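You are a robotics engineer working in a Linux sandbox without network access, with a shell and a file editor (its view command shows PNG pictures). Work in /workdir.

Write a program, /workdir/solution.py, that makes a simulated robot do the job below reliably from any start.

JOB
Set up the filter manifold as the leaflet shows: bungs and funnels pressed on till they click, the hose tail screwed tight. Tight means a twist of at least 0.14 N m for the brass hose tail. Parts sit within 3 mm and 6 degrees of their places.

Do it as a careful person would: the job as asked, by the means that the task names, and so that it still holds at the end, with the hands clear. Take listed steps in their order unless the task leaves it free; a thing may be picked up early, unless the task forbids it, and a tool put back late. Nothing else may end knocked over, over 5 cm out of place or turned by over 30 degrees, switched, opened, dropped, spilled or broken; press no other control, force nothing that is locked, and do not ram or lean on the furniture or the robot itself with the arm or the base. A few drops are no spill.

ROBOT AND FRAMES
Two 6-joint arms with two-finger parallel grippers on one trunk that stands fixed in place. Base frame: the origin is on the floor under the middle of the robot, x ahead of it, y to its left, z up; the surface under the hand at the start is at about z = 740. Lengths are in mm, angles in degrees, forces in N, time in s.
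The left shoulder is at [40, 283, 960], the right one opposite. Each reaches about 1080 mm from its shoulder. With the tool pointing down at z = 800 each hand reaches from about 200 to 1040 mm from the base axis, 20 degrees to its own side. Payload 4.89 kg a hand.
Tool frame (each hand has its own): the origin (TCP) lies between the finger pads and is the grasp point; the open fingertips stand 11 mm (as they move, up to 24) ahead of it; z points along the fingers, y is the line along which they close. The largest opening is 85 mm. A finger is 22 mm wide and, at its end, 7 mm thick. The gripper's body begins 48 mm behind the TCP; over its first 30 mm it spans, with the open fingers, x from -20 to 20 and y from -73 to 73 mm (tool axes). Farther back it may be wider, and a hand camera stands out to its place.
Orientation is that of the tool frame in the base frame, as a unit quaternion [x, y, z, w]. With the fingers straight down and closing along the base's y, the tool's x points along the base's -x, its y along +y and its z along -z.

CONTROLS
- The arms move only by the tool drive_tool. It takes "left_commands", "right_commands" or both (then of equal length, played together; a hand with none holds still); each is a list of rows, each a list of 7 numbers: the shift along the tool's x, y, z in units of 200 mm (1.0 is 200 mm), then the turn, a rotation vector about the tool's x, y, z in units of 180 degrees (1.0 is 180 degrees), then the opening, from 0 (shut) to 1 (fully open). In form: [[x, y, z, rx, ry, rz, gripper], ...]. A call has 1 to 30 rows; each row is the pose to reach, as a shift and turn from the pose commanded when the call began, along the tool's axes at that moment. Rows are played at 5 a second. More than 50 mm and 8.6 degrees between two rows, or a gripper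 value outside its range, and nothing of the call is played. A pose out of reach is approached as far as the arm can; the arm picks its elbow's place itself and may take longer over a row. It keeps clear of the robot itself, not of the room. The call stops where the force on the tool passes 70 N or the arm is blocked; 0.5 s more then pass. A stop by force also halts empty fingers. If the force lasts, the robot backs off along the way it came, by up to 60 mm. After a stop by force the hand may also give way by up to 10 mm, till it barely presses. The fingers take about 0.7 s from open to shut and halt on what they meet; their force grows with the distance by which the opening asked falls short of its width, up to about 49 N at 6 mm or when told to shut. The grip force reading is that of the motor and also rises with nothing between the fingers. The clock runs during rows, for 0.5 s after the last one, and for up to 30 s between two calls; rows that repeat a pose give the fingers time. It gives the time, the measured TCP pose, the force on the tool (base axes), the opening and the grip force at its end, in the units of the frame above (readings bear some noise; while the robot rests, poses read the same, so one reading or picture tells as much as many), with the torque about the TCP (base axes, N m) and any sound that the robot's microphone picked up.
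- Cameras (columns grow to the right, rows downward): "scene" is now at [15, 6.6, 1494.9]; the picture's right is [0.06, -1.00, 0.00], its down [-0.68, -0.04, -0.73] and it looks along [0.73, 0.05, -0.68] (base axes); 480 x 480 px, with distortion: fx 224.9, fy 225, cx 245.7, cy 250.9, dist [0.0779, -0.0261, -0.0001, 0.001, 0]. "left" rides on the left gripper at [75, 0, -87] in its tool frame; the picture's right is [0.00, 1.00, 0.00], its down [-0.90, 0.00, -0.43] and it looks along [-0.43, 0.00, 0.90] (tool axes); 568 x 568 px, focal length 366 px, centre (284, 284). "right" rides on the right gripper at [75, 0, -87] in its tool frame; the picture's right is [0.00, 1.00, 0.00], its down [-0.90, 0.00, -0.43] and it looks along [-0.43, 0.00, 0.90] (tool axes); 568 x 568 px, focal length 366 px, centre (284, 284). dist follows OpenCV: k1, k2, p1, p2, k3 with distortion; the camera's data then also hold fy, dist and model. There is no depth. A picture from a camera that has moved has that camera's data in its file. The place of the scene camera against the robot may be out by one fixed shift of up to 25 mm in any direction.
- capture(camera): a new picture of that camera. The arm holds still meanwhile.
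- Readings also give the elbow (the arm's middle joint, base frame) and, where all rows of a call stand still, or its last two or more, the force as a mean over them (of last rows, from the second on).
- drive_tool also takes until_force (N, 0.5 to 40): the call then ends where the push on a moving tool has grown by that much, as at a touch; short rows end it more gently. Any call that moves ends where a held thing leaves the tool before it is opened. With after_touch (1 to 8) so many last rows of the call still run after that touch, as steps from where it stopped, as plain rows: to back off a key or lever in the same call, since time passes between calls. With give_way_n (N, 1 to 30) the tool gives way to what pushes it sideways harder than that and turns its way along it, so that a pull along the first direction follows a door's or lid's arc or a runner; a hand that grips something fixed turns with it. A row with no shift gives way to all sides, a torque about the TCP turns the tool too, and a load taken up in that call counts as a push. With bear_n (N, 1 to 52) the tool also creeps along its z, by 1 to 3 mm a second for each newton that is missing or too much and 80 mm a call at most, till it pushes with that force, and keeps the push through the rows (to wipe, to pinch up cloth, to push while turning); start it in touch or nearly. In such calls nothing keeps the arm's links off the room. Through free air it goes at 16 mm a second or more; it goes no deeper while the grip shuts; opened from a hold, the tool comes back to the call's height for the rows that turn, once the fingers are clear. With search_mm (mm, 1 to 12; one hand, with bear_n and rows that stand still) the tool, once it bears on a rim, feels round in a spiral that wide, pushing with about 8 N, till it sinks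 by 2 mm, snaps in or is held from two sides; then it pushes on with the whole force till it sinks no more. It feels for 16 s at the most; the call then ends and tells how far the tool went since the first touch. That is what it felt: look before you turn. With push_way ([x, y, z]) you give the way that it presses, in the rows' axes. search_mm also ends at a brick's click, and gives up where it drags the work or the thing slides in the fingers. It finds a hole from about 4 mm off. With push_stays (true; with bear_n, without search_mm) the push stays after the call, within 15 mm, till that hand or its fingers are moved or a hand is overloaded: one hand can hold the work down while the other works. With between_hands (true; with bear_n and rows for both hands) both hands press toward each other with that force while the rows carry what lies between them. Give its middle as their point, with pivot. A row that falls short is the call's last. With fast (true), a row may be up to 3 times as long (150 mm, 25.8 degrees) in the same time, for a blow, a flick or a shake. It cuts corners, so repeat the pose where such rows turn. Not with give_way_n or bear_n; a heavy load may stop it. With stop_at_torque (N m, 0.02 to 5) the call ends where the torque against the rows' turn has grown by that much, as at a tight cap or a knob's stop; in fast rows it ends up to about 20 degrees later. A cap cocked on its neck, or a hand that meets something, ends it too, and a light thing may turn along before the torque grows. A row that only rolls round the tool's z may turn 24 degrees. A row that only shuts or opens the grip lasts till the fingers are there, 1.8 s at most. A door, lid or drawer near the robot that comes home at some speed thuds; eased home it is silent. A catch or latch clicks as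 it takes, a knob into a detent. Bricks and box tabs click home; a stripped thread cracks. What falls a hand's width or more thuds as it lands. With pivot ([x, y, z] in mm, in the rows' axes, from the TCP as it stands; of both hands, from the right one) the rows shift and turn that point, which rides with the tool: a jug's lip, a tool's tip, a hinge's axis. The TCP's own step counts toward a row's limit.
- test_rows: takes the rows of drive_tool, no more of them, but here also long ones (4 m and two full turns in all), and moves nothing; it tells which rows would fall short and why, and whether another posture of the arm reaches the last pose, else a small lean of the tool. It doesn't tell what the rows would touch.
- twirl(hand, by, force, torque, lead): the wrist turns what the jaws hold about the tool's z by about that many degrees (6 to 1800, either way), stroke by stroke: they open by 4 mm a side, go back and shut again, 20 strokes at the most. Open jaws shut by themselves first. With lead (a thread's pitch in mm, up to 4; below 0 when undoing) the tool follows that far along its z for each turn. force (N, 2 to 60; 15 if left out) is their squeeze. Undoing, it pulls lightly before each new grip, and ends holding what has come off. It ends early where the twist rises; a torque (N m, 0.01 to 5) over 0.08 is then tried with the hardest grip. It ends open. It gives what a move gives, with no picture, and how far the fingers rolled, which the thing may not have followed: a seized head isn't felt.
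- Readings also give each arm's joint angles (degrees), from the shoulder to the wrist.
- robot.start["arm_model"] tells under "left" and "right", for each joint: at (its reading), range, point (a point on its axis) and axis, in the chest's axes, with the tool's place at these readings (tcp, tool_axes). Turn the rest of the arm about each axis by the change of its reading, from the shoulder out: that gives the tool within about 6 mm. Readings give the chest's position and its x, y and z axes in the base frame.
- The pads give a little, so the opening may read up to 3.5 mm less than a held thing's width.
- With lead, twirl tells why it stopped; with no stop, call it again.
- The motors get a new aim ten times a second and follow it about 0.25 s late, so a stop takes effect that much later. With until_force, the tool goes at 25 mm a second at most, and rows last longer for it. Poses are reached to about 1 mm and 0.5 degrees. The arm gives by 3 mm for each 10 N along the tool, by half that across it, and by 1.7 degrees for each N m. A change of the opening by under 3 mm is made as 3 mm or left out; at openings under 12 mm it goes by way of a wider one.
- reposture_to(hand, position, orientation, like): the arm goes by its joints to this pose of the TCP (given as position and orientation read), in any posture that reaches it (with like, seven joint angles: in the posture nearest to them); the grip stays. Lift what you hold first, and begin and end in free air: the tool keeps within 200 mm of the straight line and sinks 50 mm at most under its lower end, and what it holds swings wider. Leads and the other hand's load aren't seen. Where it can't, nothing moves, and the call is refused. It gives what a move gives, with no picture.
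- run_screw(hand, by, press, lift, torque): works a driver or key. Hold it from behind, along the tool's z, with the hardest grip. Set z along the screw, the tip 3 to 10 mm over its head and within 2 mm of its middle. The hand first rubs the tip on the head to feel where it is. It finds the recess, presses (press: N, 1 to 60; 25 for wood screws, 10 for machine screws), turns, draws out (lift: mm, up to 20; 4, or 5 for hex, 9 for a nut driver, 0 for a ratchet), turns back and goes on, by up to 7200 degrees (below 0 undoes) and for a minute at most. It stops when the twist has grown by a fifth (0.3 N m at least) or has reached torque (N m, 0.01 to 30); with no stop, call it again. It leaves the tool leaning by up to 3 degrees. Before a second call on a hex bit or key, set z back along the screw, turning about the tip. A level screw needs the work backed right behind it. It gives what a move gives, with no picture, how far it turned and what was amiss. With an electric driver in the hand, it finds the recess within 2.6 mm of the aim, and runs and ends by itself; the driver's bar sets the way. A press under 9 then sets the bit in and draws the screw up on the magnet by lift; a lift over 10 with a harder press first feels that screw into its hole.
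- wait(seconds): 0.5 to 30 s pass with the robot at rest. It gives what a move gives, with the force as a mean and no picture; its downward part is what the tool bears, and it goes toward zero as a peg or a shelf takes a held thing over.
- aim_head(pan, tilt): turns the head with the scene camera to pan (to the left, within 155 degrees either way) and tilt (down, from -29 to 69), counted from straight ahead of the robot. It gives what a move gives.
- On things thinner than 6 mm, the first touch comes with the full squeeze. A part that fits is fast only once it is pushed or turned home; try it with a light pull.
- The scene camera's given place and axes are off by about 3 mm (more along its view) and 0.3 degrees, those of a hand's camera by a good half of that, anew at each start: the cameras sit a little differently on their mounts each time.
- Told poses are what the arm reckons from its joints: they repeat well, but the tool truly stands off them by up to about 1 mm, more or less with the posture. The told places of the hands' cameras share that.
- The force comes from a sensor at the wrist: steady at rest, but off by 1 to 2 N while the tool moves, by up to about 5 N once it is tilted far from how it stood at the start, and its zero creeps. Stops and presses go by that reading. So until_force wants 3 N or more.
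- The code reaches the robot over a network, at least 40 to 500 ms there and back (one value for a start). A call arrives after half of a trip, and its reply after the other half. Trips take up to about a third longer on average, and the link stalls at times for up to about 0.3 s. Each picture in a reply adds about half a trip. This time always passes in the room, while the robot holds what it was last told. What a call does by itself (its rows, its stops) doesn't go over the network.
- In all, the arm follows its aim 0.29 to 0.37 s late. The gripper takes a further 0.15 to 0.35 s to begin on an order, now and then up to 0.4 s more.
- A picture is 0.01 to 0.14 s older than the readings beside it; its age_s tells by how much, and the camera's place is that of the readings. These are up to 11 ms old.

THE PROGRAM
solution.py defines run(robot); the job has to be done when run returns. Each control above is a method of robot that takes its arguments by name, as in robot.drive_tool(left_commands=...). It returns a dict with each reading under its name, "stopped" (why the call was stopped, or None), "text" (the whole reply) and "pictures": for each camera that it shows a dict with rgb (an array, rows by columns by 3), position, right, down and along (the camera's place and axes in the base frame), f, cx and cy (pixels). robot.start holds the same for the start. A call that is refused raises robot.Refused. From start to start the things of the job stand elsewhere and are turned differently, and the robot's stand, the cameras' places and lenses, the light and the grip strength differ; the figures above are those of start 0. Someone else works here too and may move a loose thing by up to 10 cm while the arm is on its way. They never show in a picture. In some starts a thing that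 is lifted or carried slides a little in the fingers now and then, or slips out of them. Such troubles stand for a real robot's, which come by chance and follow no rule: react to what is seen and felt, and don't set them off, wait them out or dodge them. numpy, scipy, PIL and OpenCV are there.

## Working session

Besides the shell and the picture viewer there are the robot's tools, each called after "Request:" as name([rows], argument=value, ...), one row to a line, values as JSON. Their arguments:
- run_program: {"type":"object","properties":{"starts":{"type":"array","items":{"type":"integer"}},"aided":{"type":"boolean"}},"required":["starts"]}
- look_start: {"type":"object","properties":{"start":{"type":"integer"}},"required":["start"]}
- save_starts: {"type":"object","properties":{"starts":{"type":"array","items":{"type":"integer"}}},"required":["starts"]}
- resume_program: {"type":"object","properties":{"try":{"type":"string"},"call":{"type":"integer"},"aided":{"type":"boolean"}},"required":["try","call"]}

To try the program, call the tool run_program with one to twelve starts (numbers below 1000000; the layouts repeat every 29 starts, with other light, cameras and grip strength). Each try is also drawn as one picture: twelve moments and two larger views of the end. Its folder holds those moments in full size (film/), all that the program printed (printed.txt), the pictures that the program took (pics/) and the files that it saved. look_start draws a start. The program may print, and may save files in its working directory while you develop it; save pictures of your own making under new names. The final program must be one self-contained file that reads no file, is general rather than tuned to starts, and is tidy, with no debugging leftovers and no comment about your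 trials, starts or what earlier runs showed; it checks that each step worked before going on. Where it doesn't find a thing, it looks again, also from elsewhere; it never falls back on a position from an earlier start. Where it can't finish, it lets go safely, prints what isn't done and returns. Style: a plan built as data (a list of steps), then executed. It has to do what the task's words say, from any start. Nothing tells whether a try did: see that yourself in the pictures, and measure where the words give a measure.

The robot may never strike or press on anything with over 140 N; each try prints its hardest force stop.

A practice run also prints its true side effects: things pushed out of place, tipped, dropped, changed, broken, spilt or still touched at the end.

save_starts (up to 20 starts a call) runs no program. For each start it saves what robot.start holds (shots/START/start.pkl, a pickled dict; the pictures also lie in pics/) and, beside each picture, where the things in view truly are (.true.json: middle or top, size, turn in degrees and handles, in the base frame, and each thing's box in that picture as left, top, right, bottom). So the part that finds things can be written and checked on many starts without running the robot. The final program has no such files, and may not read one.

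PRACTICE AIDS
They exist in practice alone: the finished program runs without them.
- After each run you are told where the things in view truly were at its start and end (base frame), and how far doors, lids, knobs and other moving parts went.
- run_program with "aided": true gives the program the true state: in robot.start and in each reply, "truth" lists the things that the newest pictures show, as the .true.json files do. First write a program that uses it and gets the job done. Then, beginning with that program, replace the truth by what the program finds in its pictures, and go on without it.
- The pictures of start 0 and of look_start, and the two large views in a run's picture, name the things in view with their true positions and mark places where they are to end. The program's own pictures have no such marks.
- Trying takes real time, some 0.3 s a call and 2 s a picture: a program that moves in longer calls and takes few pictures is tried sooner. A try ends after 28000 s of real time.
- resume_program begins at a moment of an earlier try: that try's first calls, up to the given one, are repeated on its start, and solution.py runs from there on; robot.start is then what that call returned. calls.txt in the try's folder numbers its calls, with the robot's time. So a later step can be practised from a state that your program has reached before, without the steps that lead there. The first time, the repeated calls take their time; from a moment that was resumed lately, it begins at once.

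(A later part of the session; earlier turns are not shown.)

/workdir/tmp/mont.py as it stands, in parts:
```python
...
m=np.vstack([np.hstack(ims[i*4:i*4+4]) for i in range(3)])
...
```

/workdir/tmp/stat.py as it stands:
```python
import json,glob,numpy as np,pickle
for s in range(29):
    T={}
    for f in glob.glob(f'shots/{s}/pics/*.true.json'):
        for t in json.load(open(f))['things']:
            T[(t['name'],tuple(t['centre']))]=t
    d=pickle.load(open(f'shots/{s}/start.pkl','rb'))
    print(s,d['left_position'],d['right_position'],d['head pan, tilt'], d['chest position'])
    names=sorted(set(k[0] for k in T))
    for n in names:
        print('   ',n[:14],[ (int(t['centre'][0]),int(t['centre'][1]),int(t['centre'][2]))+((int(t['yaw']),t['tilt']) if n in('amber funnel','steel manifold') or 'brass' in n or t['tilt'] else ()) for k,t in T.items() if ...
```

```bash
cd /workdir; python tmp/stat.py | head -150; head -40 runs/012_start4/printed.txt
```

```text
0 [644.7, 197.9, 1072.9] [592.7, -376.0, 1057.8] [3.7, 43.0] [0.0, 0.0, 959.9]
    amber funnel [(672, -205, 767, -115, 88), (926, -216, 767, -89, 88), (994, -307, 767, 87, 88)] {(56.0, 56.0, 68.0)}
    blue filter ba [(694, 397, 765), (683, 487, 765), (1072, 349, 765)] {(52.0, 52.0, 50.0)}
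    funnel lid [(772, -388, 753), (779, -203, 753), (909, -350, 753)] {(57.0, 57.0, 26.0)}
    red bung [(714, 114, 753), (735, 24, 753), (660, -73, 753)] {(36.0, 36.0, 26.0)}
    steel manifold [(876, 88, 779, -87, 0)] {(361.0, 120.0, 78.0)}
    white support  [(784, 413, 776), (859, 412, 776), (934, 411, 776)] {(42.0, 42.0, 11.0)}
1 [552.9, 91.5, 1020.3] [600.4, -339.2, 1010.0] [6.1, 54.6] [-0.2, 0.0, 960.0]
    amber funnel [(823, -60, 767, 8, 88), (611, -332, 767, -156, 88), (800, -207, 767, 107, 88)] {(56.0, 56.0, 68.0)}
    blue filter ba [(563, 450, 765), (844, 123, 765), (844, 270, 765)] {(52.0, 52.0, 50.0)}
    funnel lid [(526, -139, 753), (608, -437, 753), (687, -233, 753)] {(57.0, 57.0, 26.0)}
    red bung [(590, 114, 753), (593, -43, 753), (532, -4, 753)] {(36.0, 36.0, 26.0)}
    steel manifold [(705, 41, 779, -91, 0)] {(361.0, 120.0, 78.0)}
    white support  [(615, 345, 776), (690, 345, 776), (765, 345, 776)] {(42.0, 42.0, 11.0)}
2 [653.2, 245.7, 1013.3] [605.5, -316.3, 1071.2] [2.9, 51.0] [0.0, 0.1, 960.0]
    amber funnel [(833, -391, 767, -81, 88), (586, -97, 767, -127, 88), (900, -157, 767, -133, 88)] {(56.0, 56.0, 68.0)}
    blue filter ba [(615, 200, 765), (702, 489, 765), (897, 171, 765)] {(52.0, 52.0, 50.0)}
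    funnel lid [(657, -234, 753), (742, -178, 753), (829, -268, 753)] {(57.0, 57.0, 26.0)}
    red bung [(892, 81, 753), (863, -36, 753), (603, 111, 753)] {(36.0, 36.0, 26.0)}
    steel manifold [(734, 62, 779, -95, 0)] {(361.0, 120.0, 78.0)}
    white support  [(698, 390, 776), (773, 383, 776), (847, 376, 776)] {(42.0, 42.0, 11.0)}
3 [549.1, 304.5, 1060.8] [545.9, -247.4, 1040.3] [10.9, 34.1] [0.0, 0.2, 960.0]
    amber funnel [(724, 108, 767, -166, 88), (966, 239, 767, -86, 88), (1025, -80, 767, 117, 88)] 
    blue filter ba [(669, 363, 765), (952, 667, 765), (983, 353, 765)] 
    funnel lid [(774, -145, 753), (773, -15, 753), (910, -187, 753)] 
    red bung [(736, 300, 753), (747, 239, 753), (684, 28, 753)] 
    steel manifold [(850, 222, 779, -90, 0)] 
    white support  [(687, 587, 776), (761, 576, 776), (836, 564, 776)] 
4 [521.4, 204.0, 1093.2] [672.2, -324.4, 1026.3] [11.4, 56.0] [0.1, -0.0, 960.1]
    amber funnel [(591, -276, 767, -22, 88), (760, -135, 767, -70, 88), (583, 225, 767, -165, 88)] 
    blue filter ba [(502, 315, 765), (612, 567, 765), (778, 546, 765)] 
    funnel lid [(753, -300, 753), (980, -206, 753), (853, 84, 753)] 
    red bung [(575, 301, 753), (810, 167, 753), (845, 290, 753)] 
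    steel manifold [(700, 122, 779, -90, 0)] 
    white support  [(615, 445, 776), (690, 445, 776), (765, 445, 776)] 
5 [549.4, 111.4, 1032.9] [544.5, -251.5, 1007.2] [2.7, 39.2] [-0.1, -0.1, 960.1]
    amber funnel [(574, -288, 767, 90, 88), (999, -322, 767, 91, 88), (556, -157, 767, 55, 88)] 
    blue filter ba [(725, 472, 765), (579, 313, 765), (857, 38, 765)] 
    funnel lid [(676, -368, 753), (871, -182, 753), (859, -82, 753)] 
    red bung [(531, 88, 753), (585, 162, 753), (628, 25, 753)] 
    steel manifold [(732, 26, 779, -89, 0)] 
    white support  [(665, 345, 776), (740, 345, 776), (815, 345, 776)] 
6 [522.1, 203.9, 1045.4] [558.2, -240.3, 1011.9] [4.5, 54.4] [0.0, -0.1, 960.1]
    amber funnel [(613, -142, 767, -161, 88), (826, -154, 774, -115, 0), (784, -327, 767, 86, 88)] 
    blue filter ba [(724, 524, 765), (582, 255, 765), (896, 256, 765)] 
    funnel lid [(621, -236, 753), (731, -141, 753), (910, -8, 753)] 
    red bung [(566, 378, 753), (600, 40, 753), (544, 59, 753)] 
    steel manifold [(750, 123, 779, -90, 0)] 
    white support  [(665, 445, 776), (740, 445, 776), (815, 445, 776)] 
7 [530.4, 179.8, 1061.7] [506.7, -312.2, 1043.0] [2.4, 40.4] [-0.1, 0.0, 959.8]
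    amber funnel [(687, 65, 767, -163, 88), (981, -139, 767, 41, 88), (786, -331, 767, -164, 88)] 
    blue filter ba [(679, 283, 765), (685, 436, 765), (755, 532, 765)] 
    brass hose tai [(913, -307, 751, 60, 90)] 
    funnel lid [(850, -206, 753), (741, -31, 753), (745, -133, 753)] 
    red bung [(687, 189, 753), (1002, 154, 753), (747, 208, 753)] 
    steel manifold [(854, 117, 779, -90, 0)] 
    white support  [(840, 453, 776), (987, 423, 776)] 
8 [550.0, 108.9, 1108.0] [608.9, -396.8, 1005.7] [4.4, 48.7] [0.0, -0.1, 960.0]
    amber funnel [(589, -302, 767, -80, 88), (617, -96, 767, -64, 88), (763, -170, 767, 127, 88)] 
    blue filter ba [(559, 288, 765), (879, 141, 765), (852, 520, 765)] 
    funnel lid [(844, -298, 753), (626, -209, 753), (894, -133, 753)] 
    red bung [(552, 367, 753), (606, 30, 753), (567, 124, 753)] 
    steel manifold [(750, 73, 779, -90, 0)] 
    white support  [(667, 393, 776), (742, 394, 776), (816, 395, 776)] 
9 [511.5, 229.9, 1027.9] [660.7, -406.2, 1097.3] [6.3, 53.1] [-0.1, -0.1, 960.0]
    amber funnel [(619, -198, 767, -28, 88), (872, 48, 767, 169, 88), (878, -104, 767, -102, 88)] 
    blue filter ba [(870, 146, 765), (915, 444, 765), (555, 200, 765)] 
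    funnel lid [(560, -71, 753), (759, -190, 753), (855, -277, 753)] 
    red bung [(580, 309, 753), (609, 122, 753), (638, -31, 753)] 
    steel manifold [(744, 70, 779, -92, 0)] 
    white support  [(657, 405, 776), (732, 408, 776), (807, 412, 776)] 
10 [549.9, 109.2, 1108.6] [482.1, -365.6, 1058.2] [4.4, 45.0] [-0.0, -0.1, 960.3]
    amber funnel [(772, -93, 767, 63, 88), (666, -101, 767, -169, 88), (693, -197, 767, -10, 88)] 
    blue filter ba [(838, 501, 765), (599, 112, 765), (618, 347, 765)] 
    funnel lid [(695, -290, 753), (604, -258, 753), (947, -272, 753)] 
    red bung [(657, 28, 753), (599, -19, 753), (719, 179, 753)] 
    steel manifold [(888, 85, 779, -91, 0)] 
    white support  [(715, 395, 776), (790, 395, 776), (865, 395, 776)] 
11 [649.6, 256.7, 1085.6] [634.2, -227.1, 1020.5] [9.7, 47.7] [-0.1, 0.1, 959.8]
    amber funnel [(840, -113, 767, 40, 88), (595, -184, 767, -10, 88), (783, -259, 767, 27, 88)] 
    blue filter ba [(511, 391, 765), (534, 236, 765), (666, 537, 765)] 
    funnel lid [(636, -293, 753), (685, -150, 753), (838, 61, 753)] 
    red bung [(529, 152, 753), (500, 542, 753), (589, 29, 753)] 
    steel manifold [(700, 122, 779, -90, 0)] 
    white support  [(601, 445, 776), (676, 446, 776), (751, 447, 776)] 
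12 [550.3, 107.8, 1068.4] [574.1, -298.8, 1012.4] [-0.3, 37.1] [0.1, -0.1, 960.1]
    amber funnel [(613, -196, 767, 147, 88), (999, -321, 767, -133, 88), (820, -348, 767, 167, 88)] 
    blue filter ba [(1037, 293, 765), (686, 459, 765), (946, 162, 765)] 
    funnel lid [(662, -344, 753), (914, -120, 753), (837, -238, 753)] 
    red bung [(652, 161, 753), (600, 288, 753), (585, 189, 753)] 
    steel manifold [(779, 14, 779, 90, 0)] 
    white support  [(715, 345, 776), (790, 345, 776), (865, 345, 776)] 
13 [527.7, 188.9, 1083.5] [586.4, -181.6, 1045.3] [12.5, 41.3] [-0.1, -0.1, 960.0]
    amber funnel [(706, -111, 767, -140, 88), (713, 46, 767, 155, 88), (913, -90, 767, -152, 88)] 
    blue filter ba [(648, 253, 765), (928, 578, 765), (697, 604, 765)] 
    funnel lid [(828, -254, 753), (955, 22, 753), (662, -271, 753)] 
    red bung [(719, 177, 753), (735, 320, 753), (950, 195, 753)] 
    steel manifold [(850, 172, 779, -90, 0)] 
    white support  [(775, 491, 776), (850, 493, 776), (925, 495, 776)] 
14 [538.1, 157.8, 1075.6] [641.3, -441.1, 1003.2] [1.4, 43.1] [-0.1, 0.0, 959.9]
    amber funnel [(704, -218, 767, 43, 88), (723, -342, 767, -68, 88), (874, -252, 767, -62, 88)] 
    blue filter ba [(670, 303, 765), (665, 201, 765), (1077, 418, 765)] 
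    funnel lid [(818, -363, 753), (986, -62, 753), (982, -370, 753)] 
    red bung [(761, 61, 753), (671, 82, 753), (699, -66, 753)] 
    steel manifold [(871, 28, 779, -92, 0)] 
    white support  [(770, 341, 776), (845, 338, 776), (920, 335, 776)] 
15 [536.8, 160.3, 1072.3] [659.4, -302.4, 1031.8] [3.8, 49.9] [-0.1, -0.1, 960.1]
    amber funnel [(533, 70, 767, 78, 88), (780, -194, 767, -47, 88), (527, -69, 767, 94, 88)] 
    blue filter ba [(517, 350, 765), (541, 499, 765), (853, 470, 765)] 
    funnel lid [(679, -193, 753), (886, -249, 753), (613, -312, 753)] 
    red bung [(612, 202, 753), (531, 234, 753), (516, 154, 753)] 
    steel manifold [(743, 68, 779, 99, 0)] 
    white support  [(615, 445, 776), (690, 445, 776), (765, 445, 776)] 
16 [676.4, 290.0, 1052.5] [516.1, -218.9, 1099.2] [2.9, 44.8] [0.0, 0.0, 960.0]
    amber funnel [(727, -162, 767, -178, 88), (818, -151, 767, -177, 88), (912, -91, 767, -79, 88)] 
    blue filter ba [(621, 194, 765), (773, 470, 765), (882, 514, 765)] 
    funnel lid [(623, -313, 753), (880, -323, 753), (972, -277, 753)] 
    red bung [(647, 27, 753), (628, 378, 753), (621, -116, 753)] 
    steel manifold [(785, 87, 779, -95, 0)] 
    white support  [(715, 395, 776), (790, 395, 776), (865, 395, 776)] 
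17 [655.8, 243.4, 1017.5] [540.7, -247.2, 1017.4] [7.5, 35.6] [-0.0, -0.1, 960.0]
    amber funnel [(561, -184, 767, -104, 88), (659, -181, 767, -70, 88), (908, -326, 767, 84, 88)] 
    blue filter ba [(939, 462, 765), (574, 45, 765), (567, 462, 765)] 
    funnel lid [(622, -283, 753), (568, -44, 753), (891, -49, 753)] 
    red bung [(900, 142, 753), (559, 169, 753), (748, -182, 753)] 
    steel manifold [(750, 81, 779, -95, 0)] 
    white support  [(665, 395, 776), (740, 395, 776), (815, 395, 776)] 
18 [572.5, 222.1, 1017.8] [597.2, -318.1, 1003.2] [8.4, 52.5] [0.0, 0.0, 959.9]
    amber funnel [(621, 94, 767, 175, 88), (573, -139, 767, -174, 88), (880, -239, 767, -174, 88)] 
    blue filter ba [(556, 449, 765), (556, 177, 765), (963, 485, 765)] 
    funnel lid [(731, -147, 753), (639, -24, 753), (637, -226, 753)] 
    red bung [(583, 282, 753), (651, 270, 753), (635, 203, 753)] 
    steel manifold [(808, 137, 779, -106, 0)] 
    white support  [(665, 495, 776), (740, 495, 776), (815, 495, 776)] 
19 [645.2, 286.6, 1034.4] [665.9, -281.9, 1034.4] [10.5, 48.6] [0.0, -0.2, 959.9]
    amber funnel [(505, -43, 767, -142, 88), (822, -20, 767, 176, 88), (528, 62, 767, -164, 88)] 
    blue filter ba [(810, 333, 765), (818, 208, 765), (776, 597, 765)] 
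    funnel lid [(662, -76, 753), (657, -264, 753), (553, -166, 753)] 
    red bung [(534, 346, 753), (850, 464, 753), (833, 98, 753)] 
    steel manifold [(674, 171, 779, -100, 0)] 
    white support  [(615, 495, 776), (690, 495, 776), (765, 495, 776)] 
20 [520.0, 208.6, 1084.8] [645.6, -298.7, 1081.6] [9.7, 45.6] [0.2, 0.0, 959.9]
    amber funnel [(889, 220, 767, -114, 88), (615, 30, 767, 141, 88), (937, -40, 767, 14, 88)] 
    blue filter ba [(575, 407, 765), (730, 642, 765), (852, 331, 765)] 
    funnel lid [(671, -204, 753), (795, -168, 753), (691, -80, 753)] 
    red bung [(631, 188, 753), (877, 135, 753), (554, 313, 753)] 
    steel manifold [(736, 231, 779, -89, 0)] 
    white support  [(684, 545, 776), (759, 540, 776), (834, 535, 776)] 
21 [580.2, 296.4, 1090.8] [544.3, -133.9, 1049.3] [10.6, 38.3] [-0.0, 0.1, 960.1]
    amber funnel [(670, -60, 767, -163, 88), (860, -17, 767, 143, 88), (855, 169, 767, -150, 88)] 
go right [699.6 -45.1 814.9] err [0. 0. 0.] 0.0 F [-0.3, 0.3, 0.4] T [-0.07, -0.03, 0.0] open 22.4 55.1 None t 186.2
yaw -1.03 [-0.08, -0.02, 0.42] [-0.2, 0.1, 0.5] 22.4 None None
yaw -1.6 [-0.03, -0.01, 0.63] [-0.1, -0.2, 0.2] 22.8 None None
yaw -2.29 [-0.08, -0.08, 0.78] [-0.6, 0.1, 0.1] 22.8 None None
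yaw -3.09 [-0.08, -0.03, 1.0] [-0.1, 0.0, 0.2] 22.8 None None
yaw -3.9 [0.04, -0.04, 1.02] [-0.3, -0.8, 0.0] 23.2 None None
yaw -4.93 [0.04, 0.03, 1.0] [0.2, -0.8, 0.3] 23.2 None None
yaw -5.96 [0.06, 0.02, 0.95] [0.1, -1.0, 0.6] 23.6 None None
yaw -6.99 [-0.04, 0.02, 0.91] [0.0, -0.3, 0.2] 23.6 None None
yaw -8.02 [0.0, 0.0, 0.91] [0.1, -0.4, 0.2] 24.0 None None
yaw -8.95 [-0.04, 0.07, 0.84] [0.3, -0.3, 0.2] 24.0 None None
yaw -10.44 [-0.01, 0.01, 0.85] [0.1, -0.4, -0.1] 24.4 None None
yaw -11.36 [0.0, 0.06, 0.82] [0.4, -0.5, 0.6] 24.4 None None
yaw -12.06 [-0.04, 0.02, 0.82] [0.2, -0.3, 0.1] 24.4 None None
yaw -13.21 [0.01, -0.04, 0.75] [-0.3, -0.5, 0.0] 24.8 None None
yaw -14.48 [0.01, 0.06, 0.71] [0.4, -0.4, -0.1] 24.8 None None
yaw -15.17 [-0.02, 0.0, 0.73] [0.0, -0.2, 0.1] 24.8 None None
yaw -16.44 [-0.01, 0.01, 0.69] [0.0, -0.3, 0.4] 25.2 None None
yaw -17.38 [0.04, -0.03, 0.73] [-0.2, -0.7, 0.4] 25.2 None None
yaw -18.64 [-0.15, 0.08, 0.64] [0.5, 0.1, 0.2] 25.2 None None
yaw -19.45 [-0.02, -0.01, 0.61] [0.0, -0.1, -0.2] 25.6 None None
yaw -20.51 [-0.07, -0.01, 0.63] [0.0, 0.1, 0.0] 25.6 None None
yaw -21.79 [-0.04, 0.03, 0.59] [0.3, -0.1, 0.3] 25.6 None None
yaw -22.96 [0.0, -0.02, 0.59] [-0.1, -0.3, 0.2] 25.6 None None
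yaw -23.54 [-0.05, -0.01, 0.53] [-0.1, 0.0, -0.1] 25.6 None None
yaw -24.6 [0.03, -0.04, 0.55] [-0.3, -0.6, 0.3] 25.6 None None
yaw -25.77 [-0.06, -0.02, 0.51] [-0.3, 0.2, 0.4] 26.0 None None
go right [699.1 -44.8 814.7] err [0.1 0.  0. ] 1.2 F [-0.5, 0.0, 0.4] T [0.0, -0.05, 0.01] open 40.8 0.0 None t 221.1
go right [699.5 -45.  830. ] err [0.5 0.1 0.2] 0.0 F [-0.5, 0.4, -0.1] T [-0.05, -0.07, -0.01] open 40.8 0.1 None t 221.9
   TRUE steel manifold [700.0, 123.0, 779.0] -90.0 0 [740.0, 818.0] [361.0, 120.0, 78.0] {}
   TRUE blue filter base [502.0, 315.0, 765.0] -108.0 0 [740.0, 790.0] [52.0, 52.0, 50.0] {}
   TRUE white support disc [615.0, 445.0, 776.0] -90.0 0 [771.0, 782.0] [42.0, 42.0, 11.0] {}
   TRUE funnel lid [753.0, -300.0, 753.0] -93.0 0 [740.0, 766.0] [57.0, 57.0, 26.0] {}
   TRUE blue filter base [612.0, 567.0, 765.0] -89.0 0 [740.0, 790.0] [52.0, 52.0, 50.0] {}
   TRUE white support disc [690.0, 445.0, 776.0] -90.0 0 [771.0, 782.0] [42.0, 42.0, 11.0] {}
   TRUE blue filter base [778.0, 546.0, 765.0] -112.0 0 [740.0, 790.0] [52.0, 52.0, 50.0] {}
   TRUE white support disc [765.0, 445.0, 776.0] -90.0 0 [771.0, 782.0] [42.0, 42.0, 11.0] {}
   TRUE funnel lid [853.0, 84.0, 753.0] 32.0 0 [740.0, 766.0] [57.0, 57.0, 26.0] {}
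   TRUE red bung [575.0, 301.0, 753.0] 7.0 0 [740.0, 766.0] [36.0, 36.0, 26.0] {}
   TRUE amber funnel [591.0, -276.0, 767.0] -22.0 88 [738.0, 796.0] [56.0, 56.0, 68.0] {}
```

View /workdir/start0/pics/000_scene.png

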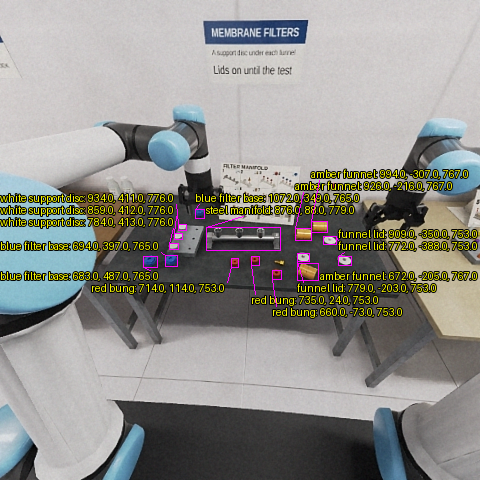

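```bash
cd /workdir; ls runs/004_start0 runs/005_start0 runs/006_start0 runs/007_start4 runs/008_start4 runs/009_start4 runs/010_start4 runs/011_start4; ls shots/0 shots/0/pics; python - <<'E'
import pickle
d=pickle.load(open('shots/0/start.pkl','rb'))
for k,v in d.items():
    if k=='pictures':
        for c,p in v.items(): print(c,{kk:(vv if kk!='rgb' else vv.shape) for kk,vv in p.items()})
    elif k!='text': print(k,v)
E
```

```text
runs/004_start0:
a0.pkl
a0.png
a1.pkl
a1.png
a2.pkl
a2.png
a3.pkl
a3.png
a4.pkl
a4.png
a5.pkl
a5.png
a6.pkl
a6.png
a7.pkl
a7.png
calls.txt
film
film.png
pics
printed.txt
solution.py

runs/005_start0:
b_back.pkl
b_back.png
b_held.pkl
b_held.png
b_side.pkl
b_side.png
calls.txt
d_held.pkl
d_held.png
d_side.pkl
d_side.png
film
film.png
l_held.pkl
l_held.png
l_side.pkl
l_side.png
l_under.pkl
l_under.png
pics
printed.txt
r_held.pkl
r_held.png
r_side.pkl
r_side.png
solution.py

runs/006_start0:
calls.txt
f_end1.pkl
f_end1.png
f_end1b.pkl
f_end1b.png
f_end2.pkl
f_end2.png
f_end2b.pkl
f_end2b.png
f_held.pkl
f_held.png
f_top.pkl
f_top.png
film
film.png
m_side.pkl
m_side.png
m_side2.pkl
m_side2.png
m_top.pkl
m_top.png
m_top2.pkl
m_top2.png
m_top3.pkl
m_top3.png
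pics
printed.txt
solution.py
t_end1.pkl
t_end1.png
t_end1b.pkl
t_end1b.png
t_end2.pkl
t_end2.png
t_held.pkl
t_held.png
t_pre.pkl
t_pre.png
t_side.pkl
t_side.png
t_top.pkl
t_top.png

runs/007_start4:
calls.txt
film
film.png
pics
printed.txt
r1_above.pkl
r1_above.png
r1_done.pkl
r1_done.png
r1_in.pkl
r1_in.png
r2_done.pkl
r2_done.png
r3_done.pkl
r3_done.png
solution.py

runs/008_start4:
b1_above.pkl
b1_above.png
b1_done.pkl
b1_done.png
b1_in.pkl
b1_in.png
b2_above.pkl
b2_above.png
b2_done.pkl
b2_done.png
b2_in.pkl
b2_in.png
b3_above.pkl
b3_above.png
b3_done.pkl
b3_done.png
b3_in.pkl
b3_in.png
calls.txt
d1_above.pkl
d1_above.png
d1_done.pkl
d1_done.png
d1_in.pkl
d1_in.png
d2_above.pkl
d2_above.png
d2_done.pkl
d2_done.png
d2_in.pkl
d2_in.png
d3_above.pkl
d3_above.png
d3_done.pkl
d3_done.png
d3_in.pkl
d3_in.png
film
film.png
pics
printed.txt
r1_above.pkl
r1_above.png
r1_done.pkl
r1_done.png
r1_in.pkl
r1_in.png
r2_above.pkl
r2_above.png
r2_done.pkl
r2_done.png
r2_in.pkl
r2_in.png
r3_above.pkl
r3_above.png
r3_done.pkl
r3_done.png
r3_in.pkl
r3_in.png
solution.py

runs/009_start4:
calls.txt
f_above.pkl
f_above.png
f_done.pkl
f_done.png
f_held.pkl
f_held.png
f_held2.pkl
f_held2.png
f_on.pkl
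f_on.png
f_pre.pkl
f_pre.png
f_stand.pkl
f_stand.png
f_up.pkl
f_up.png
film
film.png
g_front.pkl
g_front.png
g_front0.pkl
g_front0.png
g_side.pkl
g_side.png
l_above.pkl
l_above.png
l_done.pkl
l_done.png
pics
printed.txt
solution.py
tail.pkl
tail.png

runs/010_start4:
calls.txt
film
film.png
pics
printed.txt
solution.py
t_held.pkl
t_held.png
t_pre.pkl
t_pre.png
t_stand.pkl
t_stand.png
t_up.pkl
t_up.png

runs/011_start4:
calls.txt
film
film.png
pics
printed.txt
solution.py
t_above.pkl
t_above.png
t_end.pkl
t_end.png
t_held2.pkl
t_held2.png
t_on.pkl
t_on.png
t_stand.pkl
t_stand.png
shots/0:
pics
start.pkl

shots/0/pics:
000_left.json
000_left.png
000_left.true.json
000_right.json
000_right.png
000_right.true.json
000_scene.json
000_scene.png
000_scene.true.json
stopped None
time_s 0.0
left_position [644.7, 197.9, 1072.9]
left_orientation [0.001, 1.0, 0.0, 0.0]
left_wrist_force [0.0, 0.0, 0.0]
left_ft_torque [0.0, 0.0, 0.0]
left_opening 85.2
left_grasp_force 0.1
left_joint angles [8.4, 16.7, 0.0, 80.9, 97.6, 90.0, 8.4]
left_elbow [180.0, 395.0, 1367.1]
right_position [592.7, -376.0, 1057.8]
right_orientation [0.0, 1.0, -0.002, 0.0]
right_wrist_force [0.0, 0.0, 0.0]
right_ft_torque [0.0, 0.0, 0.0]
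right_opening 85.2
right_grasp_force 0.1
right_joint angles [-9.7, 4.7, 0.0, 97.7, 102.4, 90.1, -9.8]
right_elbow [95.2, -419.1, 1384.0]
chest position [0.0, 0.0, 959.9]
chest axes [[1.0, -0.0002, 0.0], [0.0002, 1.0, 0.0], [0.0, 0.0, 1.0]]
head pan, tilt [3.7, 43.0]
scene {'position': array([  15. ,    6.6, 1494.9]), 'right': array([ 0.0644, -0.9979,  0.    ]), 'down': array([-0.6804, -0.0439, -0.7315]), 'along': array([ 0.73  ,  0.0471, -0.6819]), 'f': 224.9, 'cx': 245.7, 'cy': 250.9, 'fy': 225.0, 'dist': array([ 0.0779, -0.0261, -0.0001,  0.001 ,  0.    ]), 'model': 'radial', 'age_s': 0.039, 'rgb': (480, 480, 3)}
right {'position': array([ 518. , -375.7, 1144.4]), 'right': array([-3.0e-04,  1.0e+00, -2.9e-03]), 'down': array([0.9031, 0.0015, 0.4294]), 'along': array([ 0.4294, -0.0024, -0.9031]), 'f': 366.5, 'cx': 284.0, 'cy': 284.0, 'age_s': 0.027, 'rgb': (568, 568, 3)}
left {'position': array([ 568.8,  197.9, 1160.6]), 'right': array([ 7.e-04,  1.e+00, -5.e-04]), 'down': array([ 9.035e-01, -4.000e-04,  4.285e-01]), 'along': array([ 4.285e-01, -8.000e-04, -9.035e-01]), 'f': 366.5, 'cx': 284.0, 'cy': 284.0, 'age_s': 0.035, 'rgb': (568, 568, 3)}
arm_model {'left': {'at': [8.4, 16.74, 0.0, 80.87, 97.57, 89.97, 8.36], 'range': [[-170.0, 170.0], [-95.0, 112.0], [0.0, 0.0], [2.0, 164.0], [-66.0, 273.0], [-170.0, 170.0], [-175.0, 175.0]], 'point': [[60.0, 420.0, 0.0], [39.8, 283.5, 0.0], [39.8, 283.5, 0.0], [180.1, 395.2, 407.0], [564.5, 338.4, 355.0], [545.9, 212.8, 355.0], [644.7, 198.1, 255.0]], 'axis': [[0.0, 0.0, -1.0], [0.1461, 0.9893, 0.0], [0.0, 0.0, 0.0], [0.1461, 0.9893, 0.0], [-0.1461, -0.9893, 0.0], [0.9893, -0.1461, -0.0007], [0.0008, 0.0004, 1.0]], 'slides': [False, False, False, False, False, False, False], 'tcp': [644.6, 198.1, 112.9], 'tool_axes': [[-1.0, 0.0007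, 0.0008], [0.0007, 1.0, -0.0004], [-0.0008, -0.0004, -1.0]]}, 'right': {'at': [-9.7, 4.69, 0.0, 97.67, 102.4, 90.15, -9.76], 'range': [[-170.0, 170.0], [-95.0, 112.0], [0.0, 0.0], [2.0, 164.0], [-66.0, 273.0], [-170.0, 170.0], [-175.0, 175.0]], 'point': [[60.0, -420.0, 0.0], [83.2, -284.0, 0.0], [83.2, -284.0, 0.0], [95.4, -419.0, 423.6], [472.9, -483.4, 339.6], [494.3, -358.3, 339.6], [592.9, -375.4, 239.7]], 'axis': [[0.0, 0.0, 1.0], [0.1684, 0.9857, 0.0], [0.0, 0.0, 0.0], [0.1684, 0.9857, 0.0], [-0.1684, -0.9857, 0.0], [-0.9857, 0.1684, -0.0007], [0.0002, -0.0027, -1.0]], 'slides': [False, False, False, False, False, False, False], 'tcp': [592.9, -375.7, 97.7], 'tool_axes': [[-1.0, -0.0011, -0.0002], [-0.0011, 1.0, -0.0027], [0.0002, -0.0027, -1.0]]}}
```

```bash
cd /workdir; cat tmp/mont.py; python - <<'E'
import cv2,numpy as np
fs=['004_start0/a0','004_start0/a1','004_start0/a2','004_start0/a3','004_start0/a4','004_start0/a5']
ims=[cv2.imread('runs/%s.png'%f) for f in fs]
cv2.imwrite('tmp/m.png',np.vstack([np.hstack(ims[:3]),np.hstack(ims[3:])]))
fs=['008_start4/r1_above','008_start4/b1_above','008_start4/d1_above','009_start4/f_above','009_start4/l_above','011_start4/t_above']
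ims=[cv2.imread('runs/%s.png'%f) for f in fs]
cv2.imwrite('tmp/m2.png',np.vstack([np.hstack(ims[:3]),np.hstack(ims[3:])]))
E
```

```text
import pickle,cv2,numpy as np
ims=[]
for s in range(12):
    d=pickle.load(open(f'shots/{s}/start.pkl','rb'))
    ims.append(d['pictures']['scene']['rgb'][:,:,::-1])
m=np.vstack([np.hstack(ims[i*4:i*4+4]) for i in range(3)])
cv2.imwrite('tmp/m.png',m)Traceback (most recent call last):
  File "<stdin>", line 4, in <module>
    return _nx.concatenate(arrs, 1, dtype=dtype, casting=casting)
           ~~~~~~~~~~~~~~~^^^^^^^^^^^^^^^^^^^^^^^^^^^^^^^^^^^^^^^
ValueError: all the input array dimensions except for the concatenation axis must match exactly, but along dimension 0, the array at index 0 has size 480 and the array at index 1 has size 568
```

View /workdir/tmp/m.png

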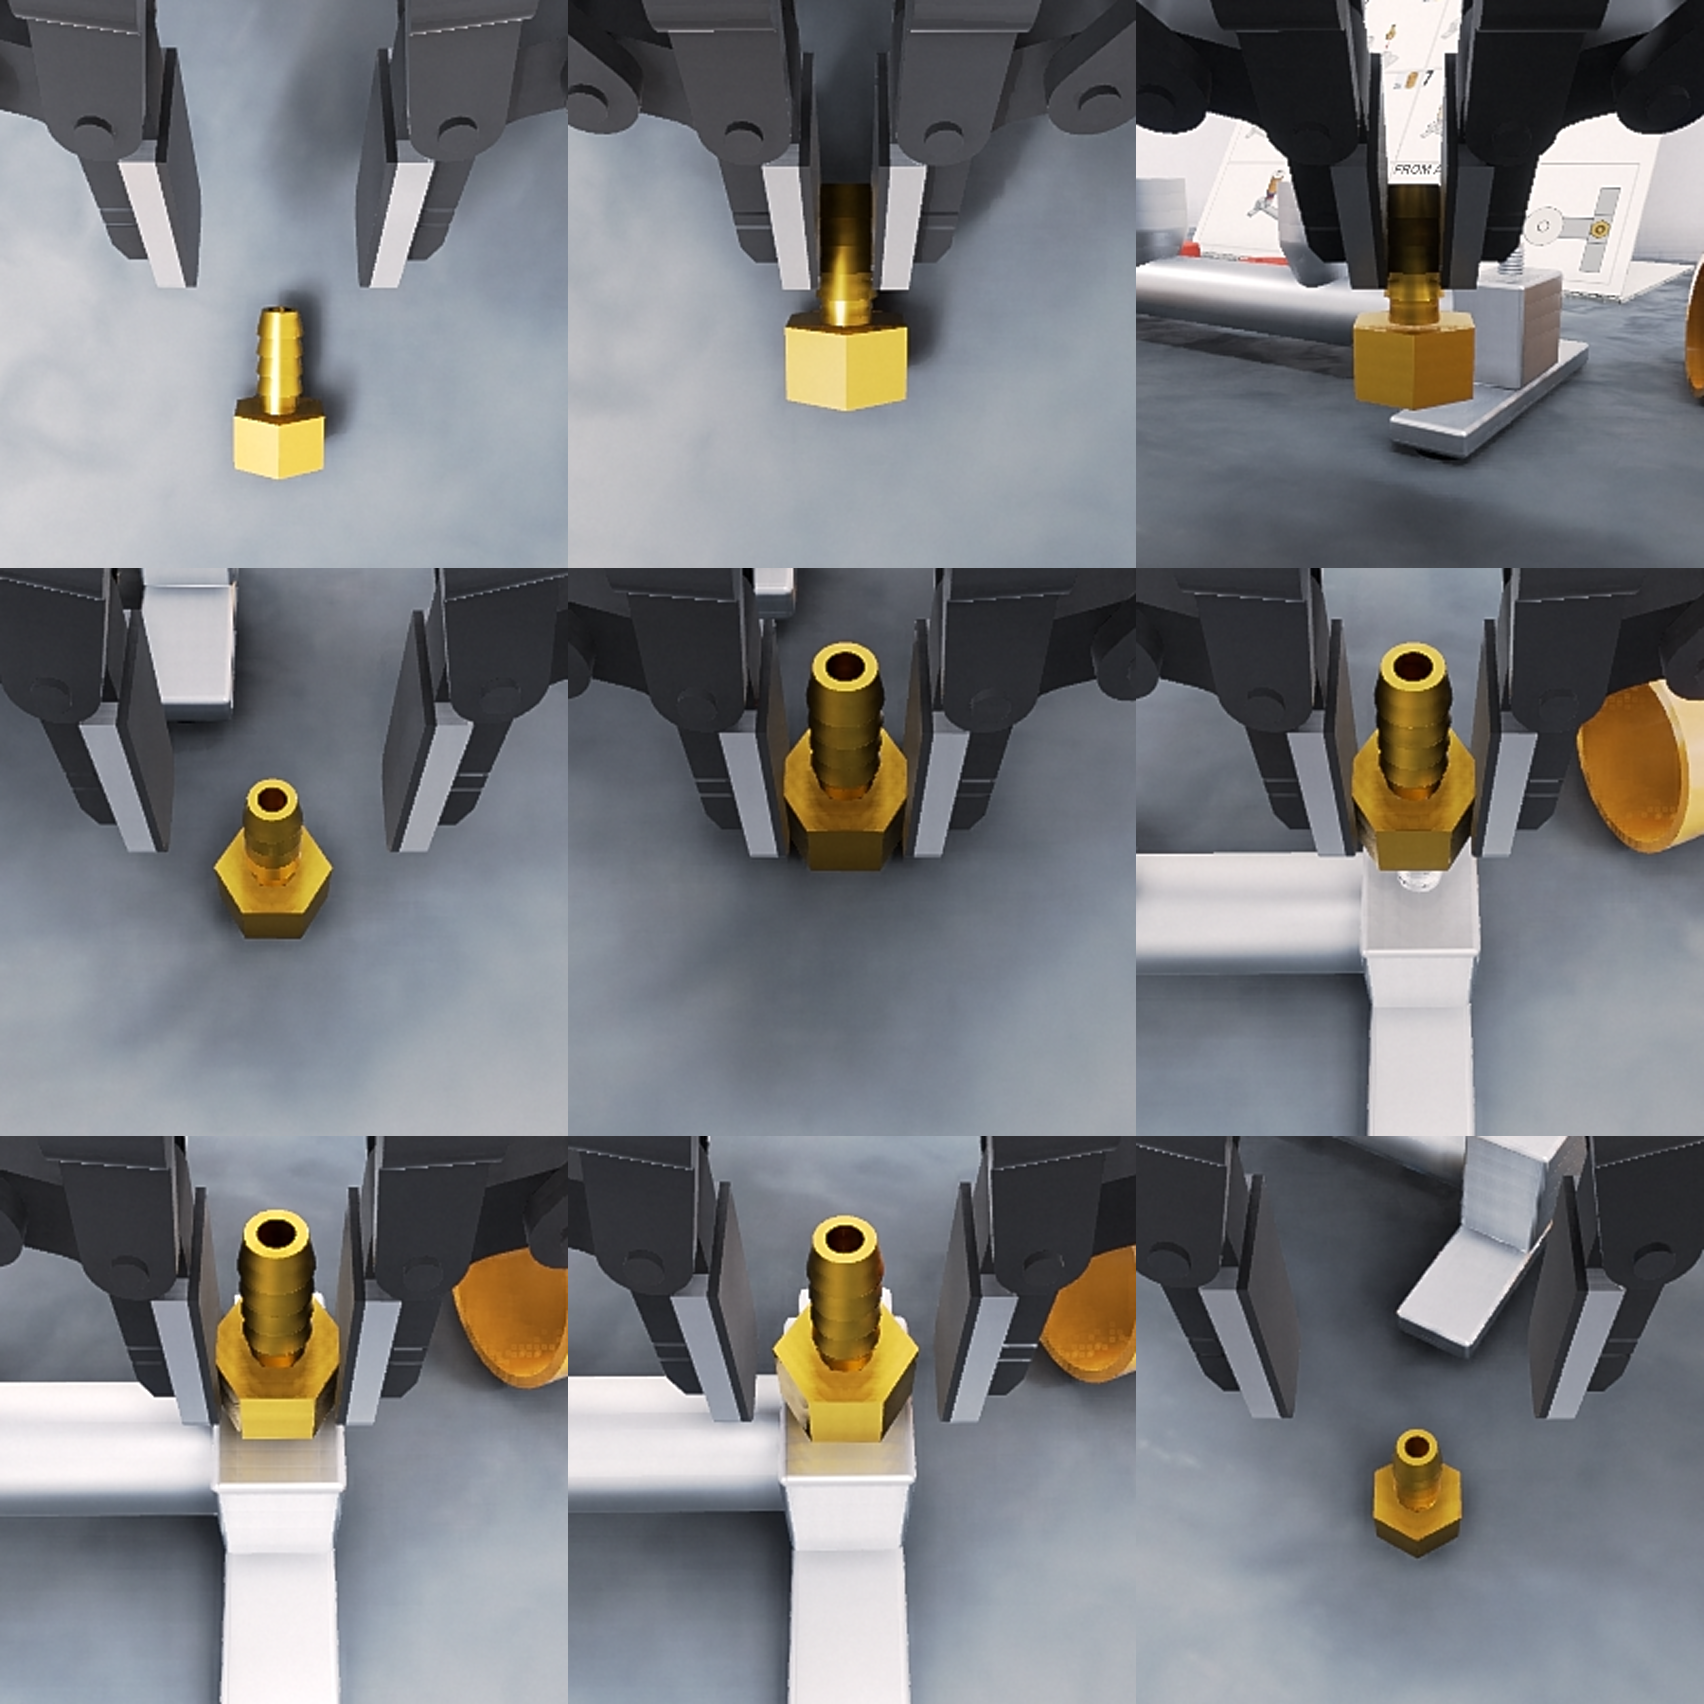

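View /workdir/tmp/m2.png

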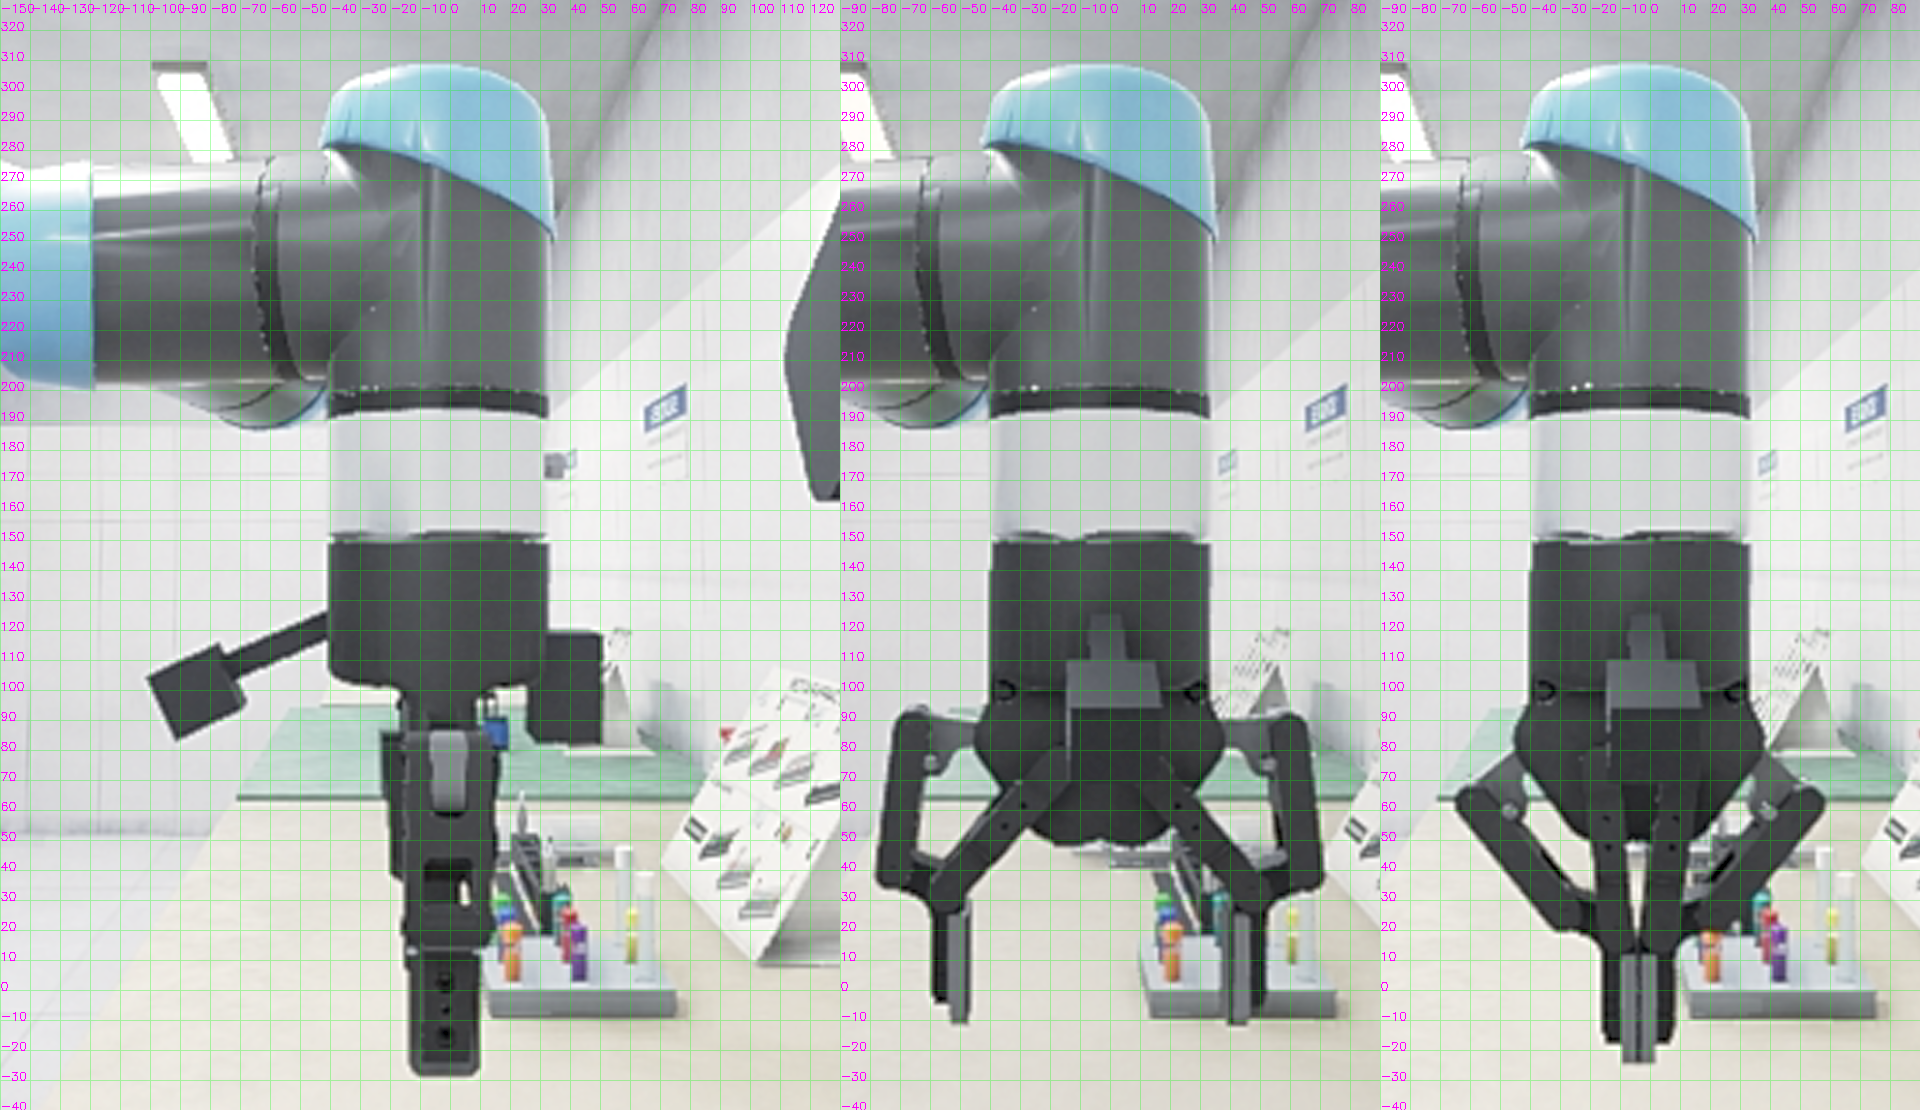

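```bash
cd /workdir; cat > dev/mont.py <<'E'
import cv2,numpy as np,sys
def mont(ims,out,cols=3,size=568):
    ims=[cv2.imread(i) if isinstance(i,str) else i for i in ims]
    ims=[cv2.resize(i,(size,size),interpolation=cv2.INTER_AREA) for i in ims]
    while len(ims)%cols: ims.append(np.zeros_like(ims[0]))
    cv2.imwrite(out,np.vstack([np.hstack(ims[i:i+cols]) for i in range(0,len(ims),cols)]))
if __name__=='__main__':
    mont(sys.argv[4:],sys.argv[1],int(sys.argv[2]),int(sys.argv[3]))
E
python dev/mont.py tmp/m.png 3 568 runs/004_start0/a[1-6].png
python dev/mont.py tmp/m2.png 3 568 runs/008_start4/{r1_above,b1_above,d1_above}.png runs/009_start4/{f_above,l_above,f_done}.png
```

```text
(no output)
```

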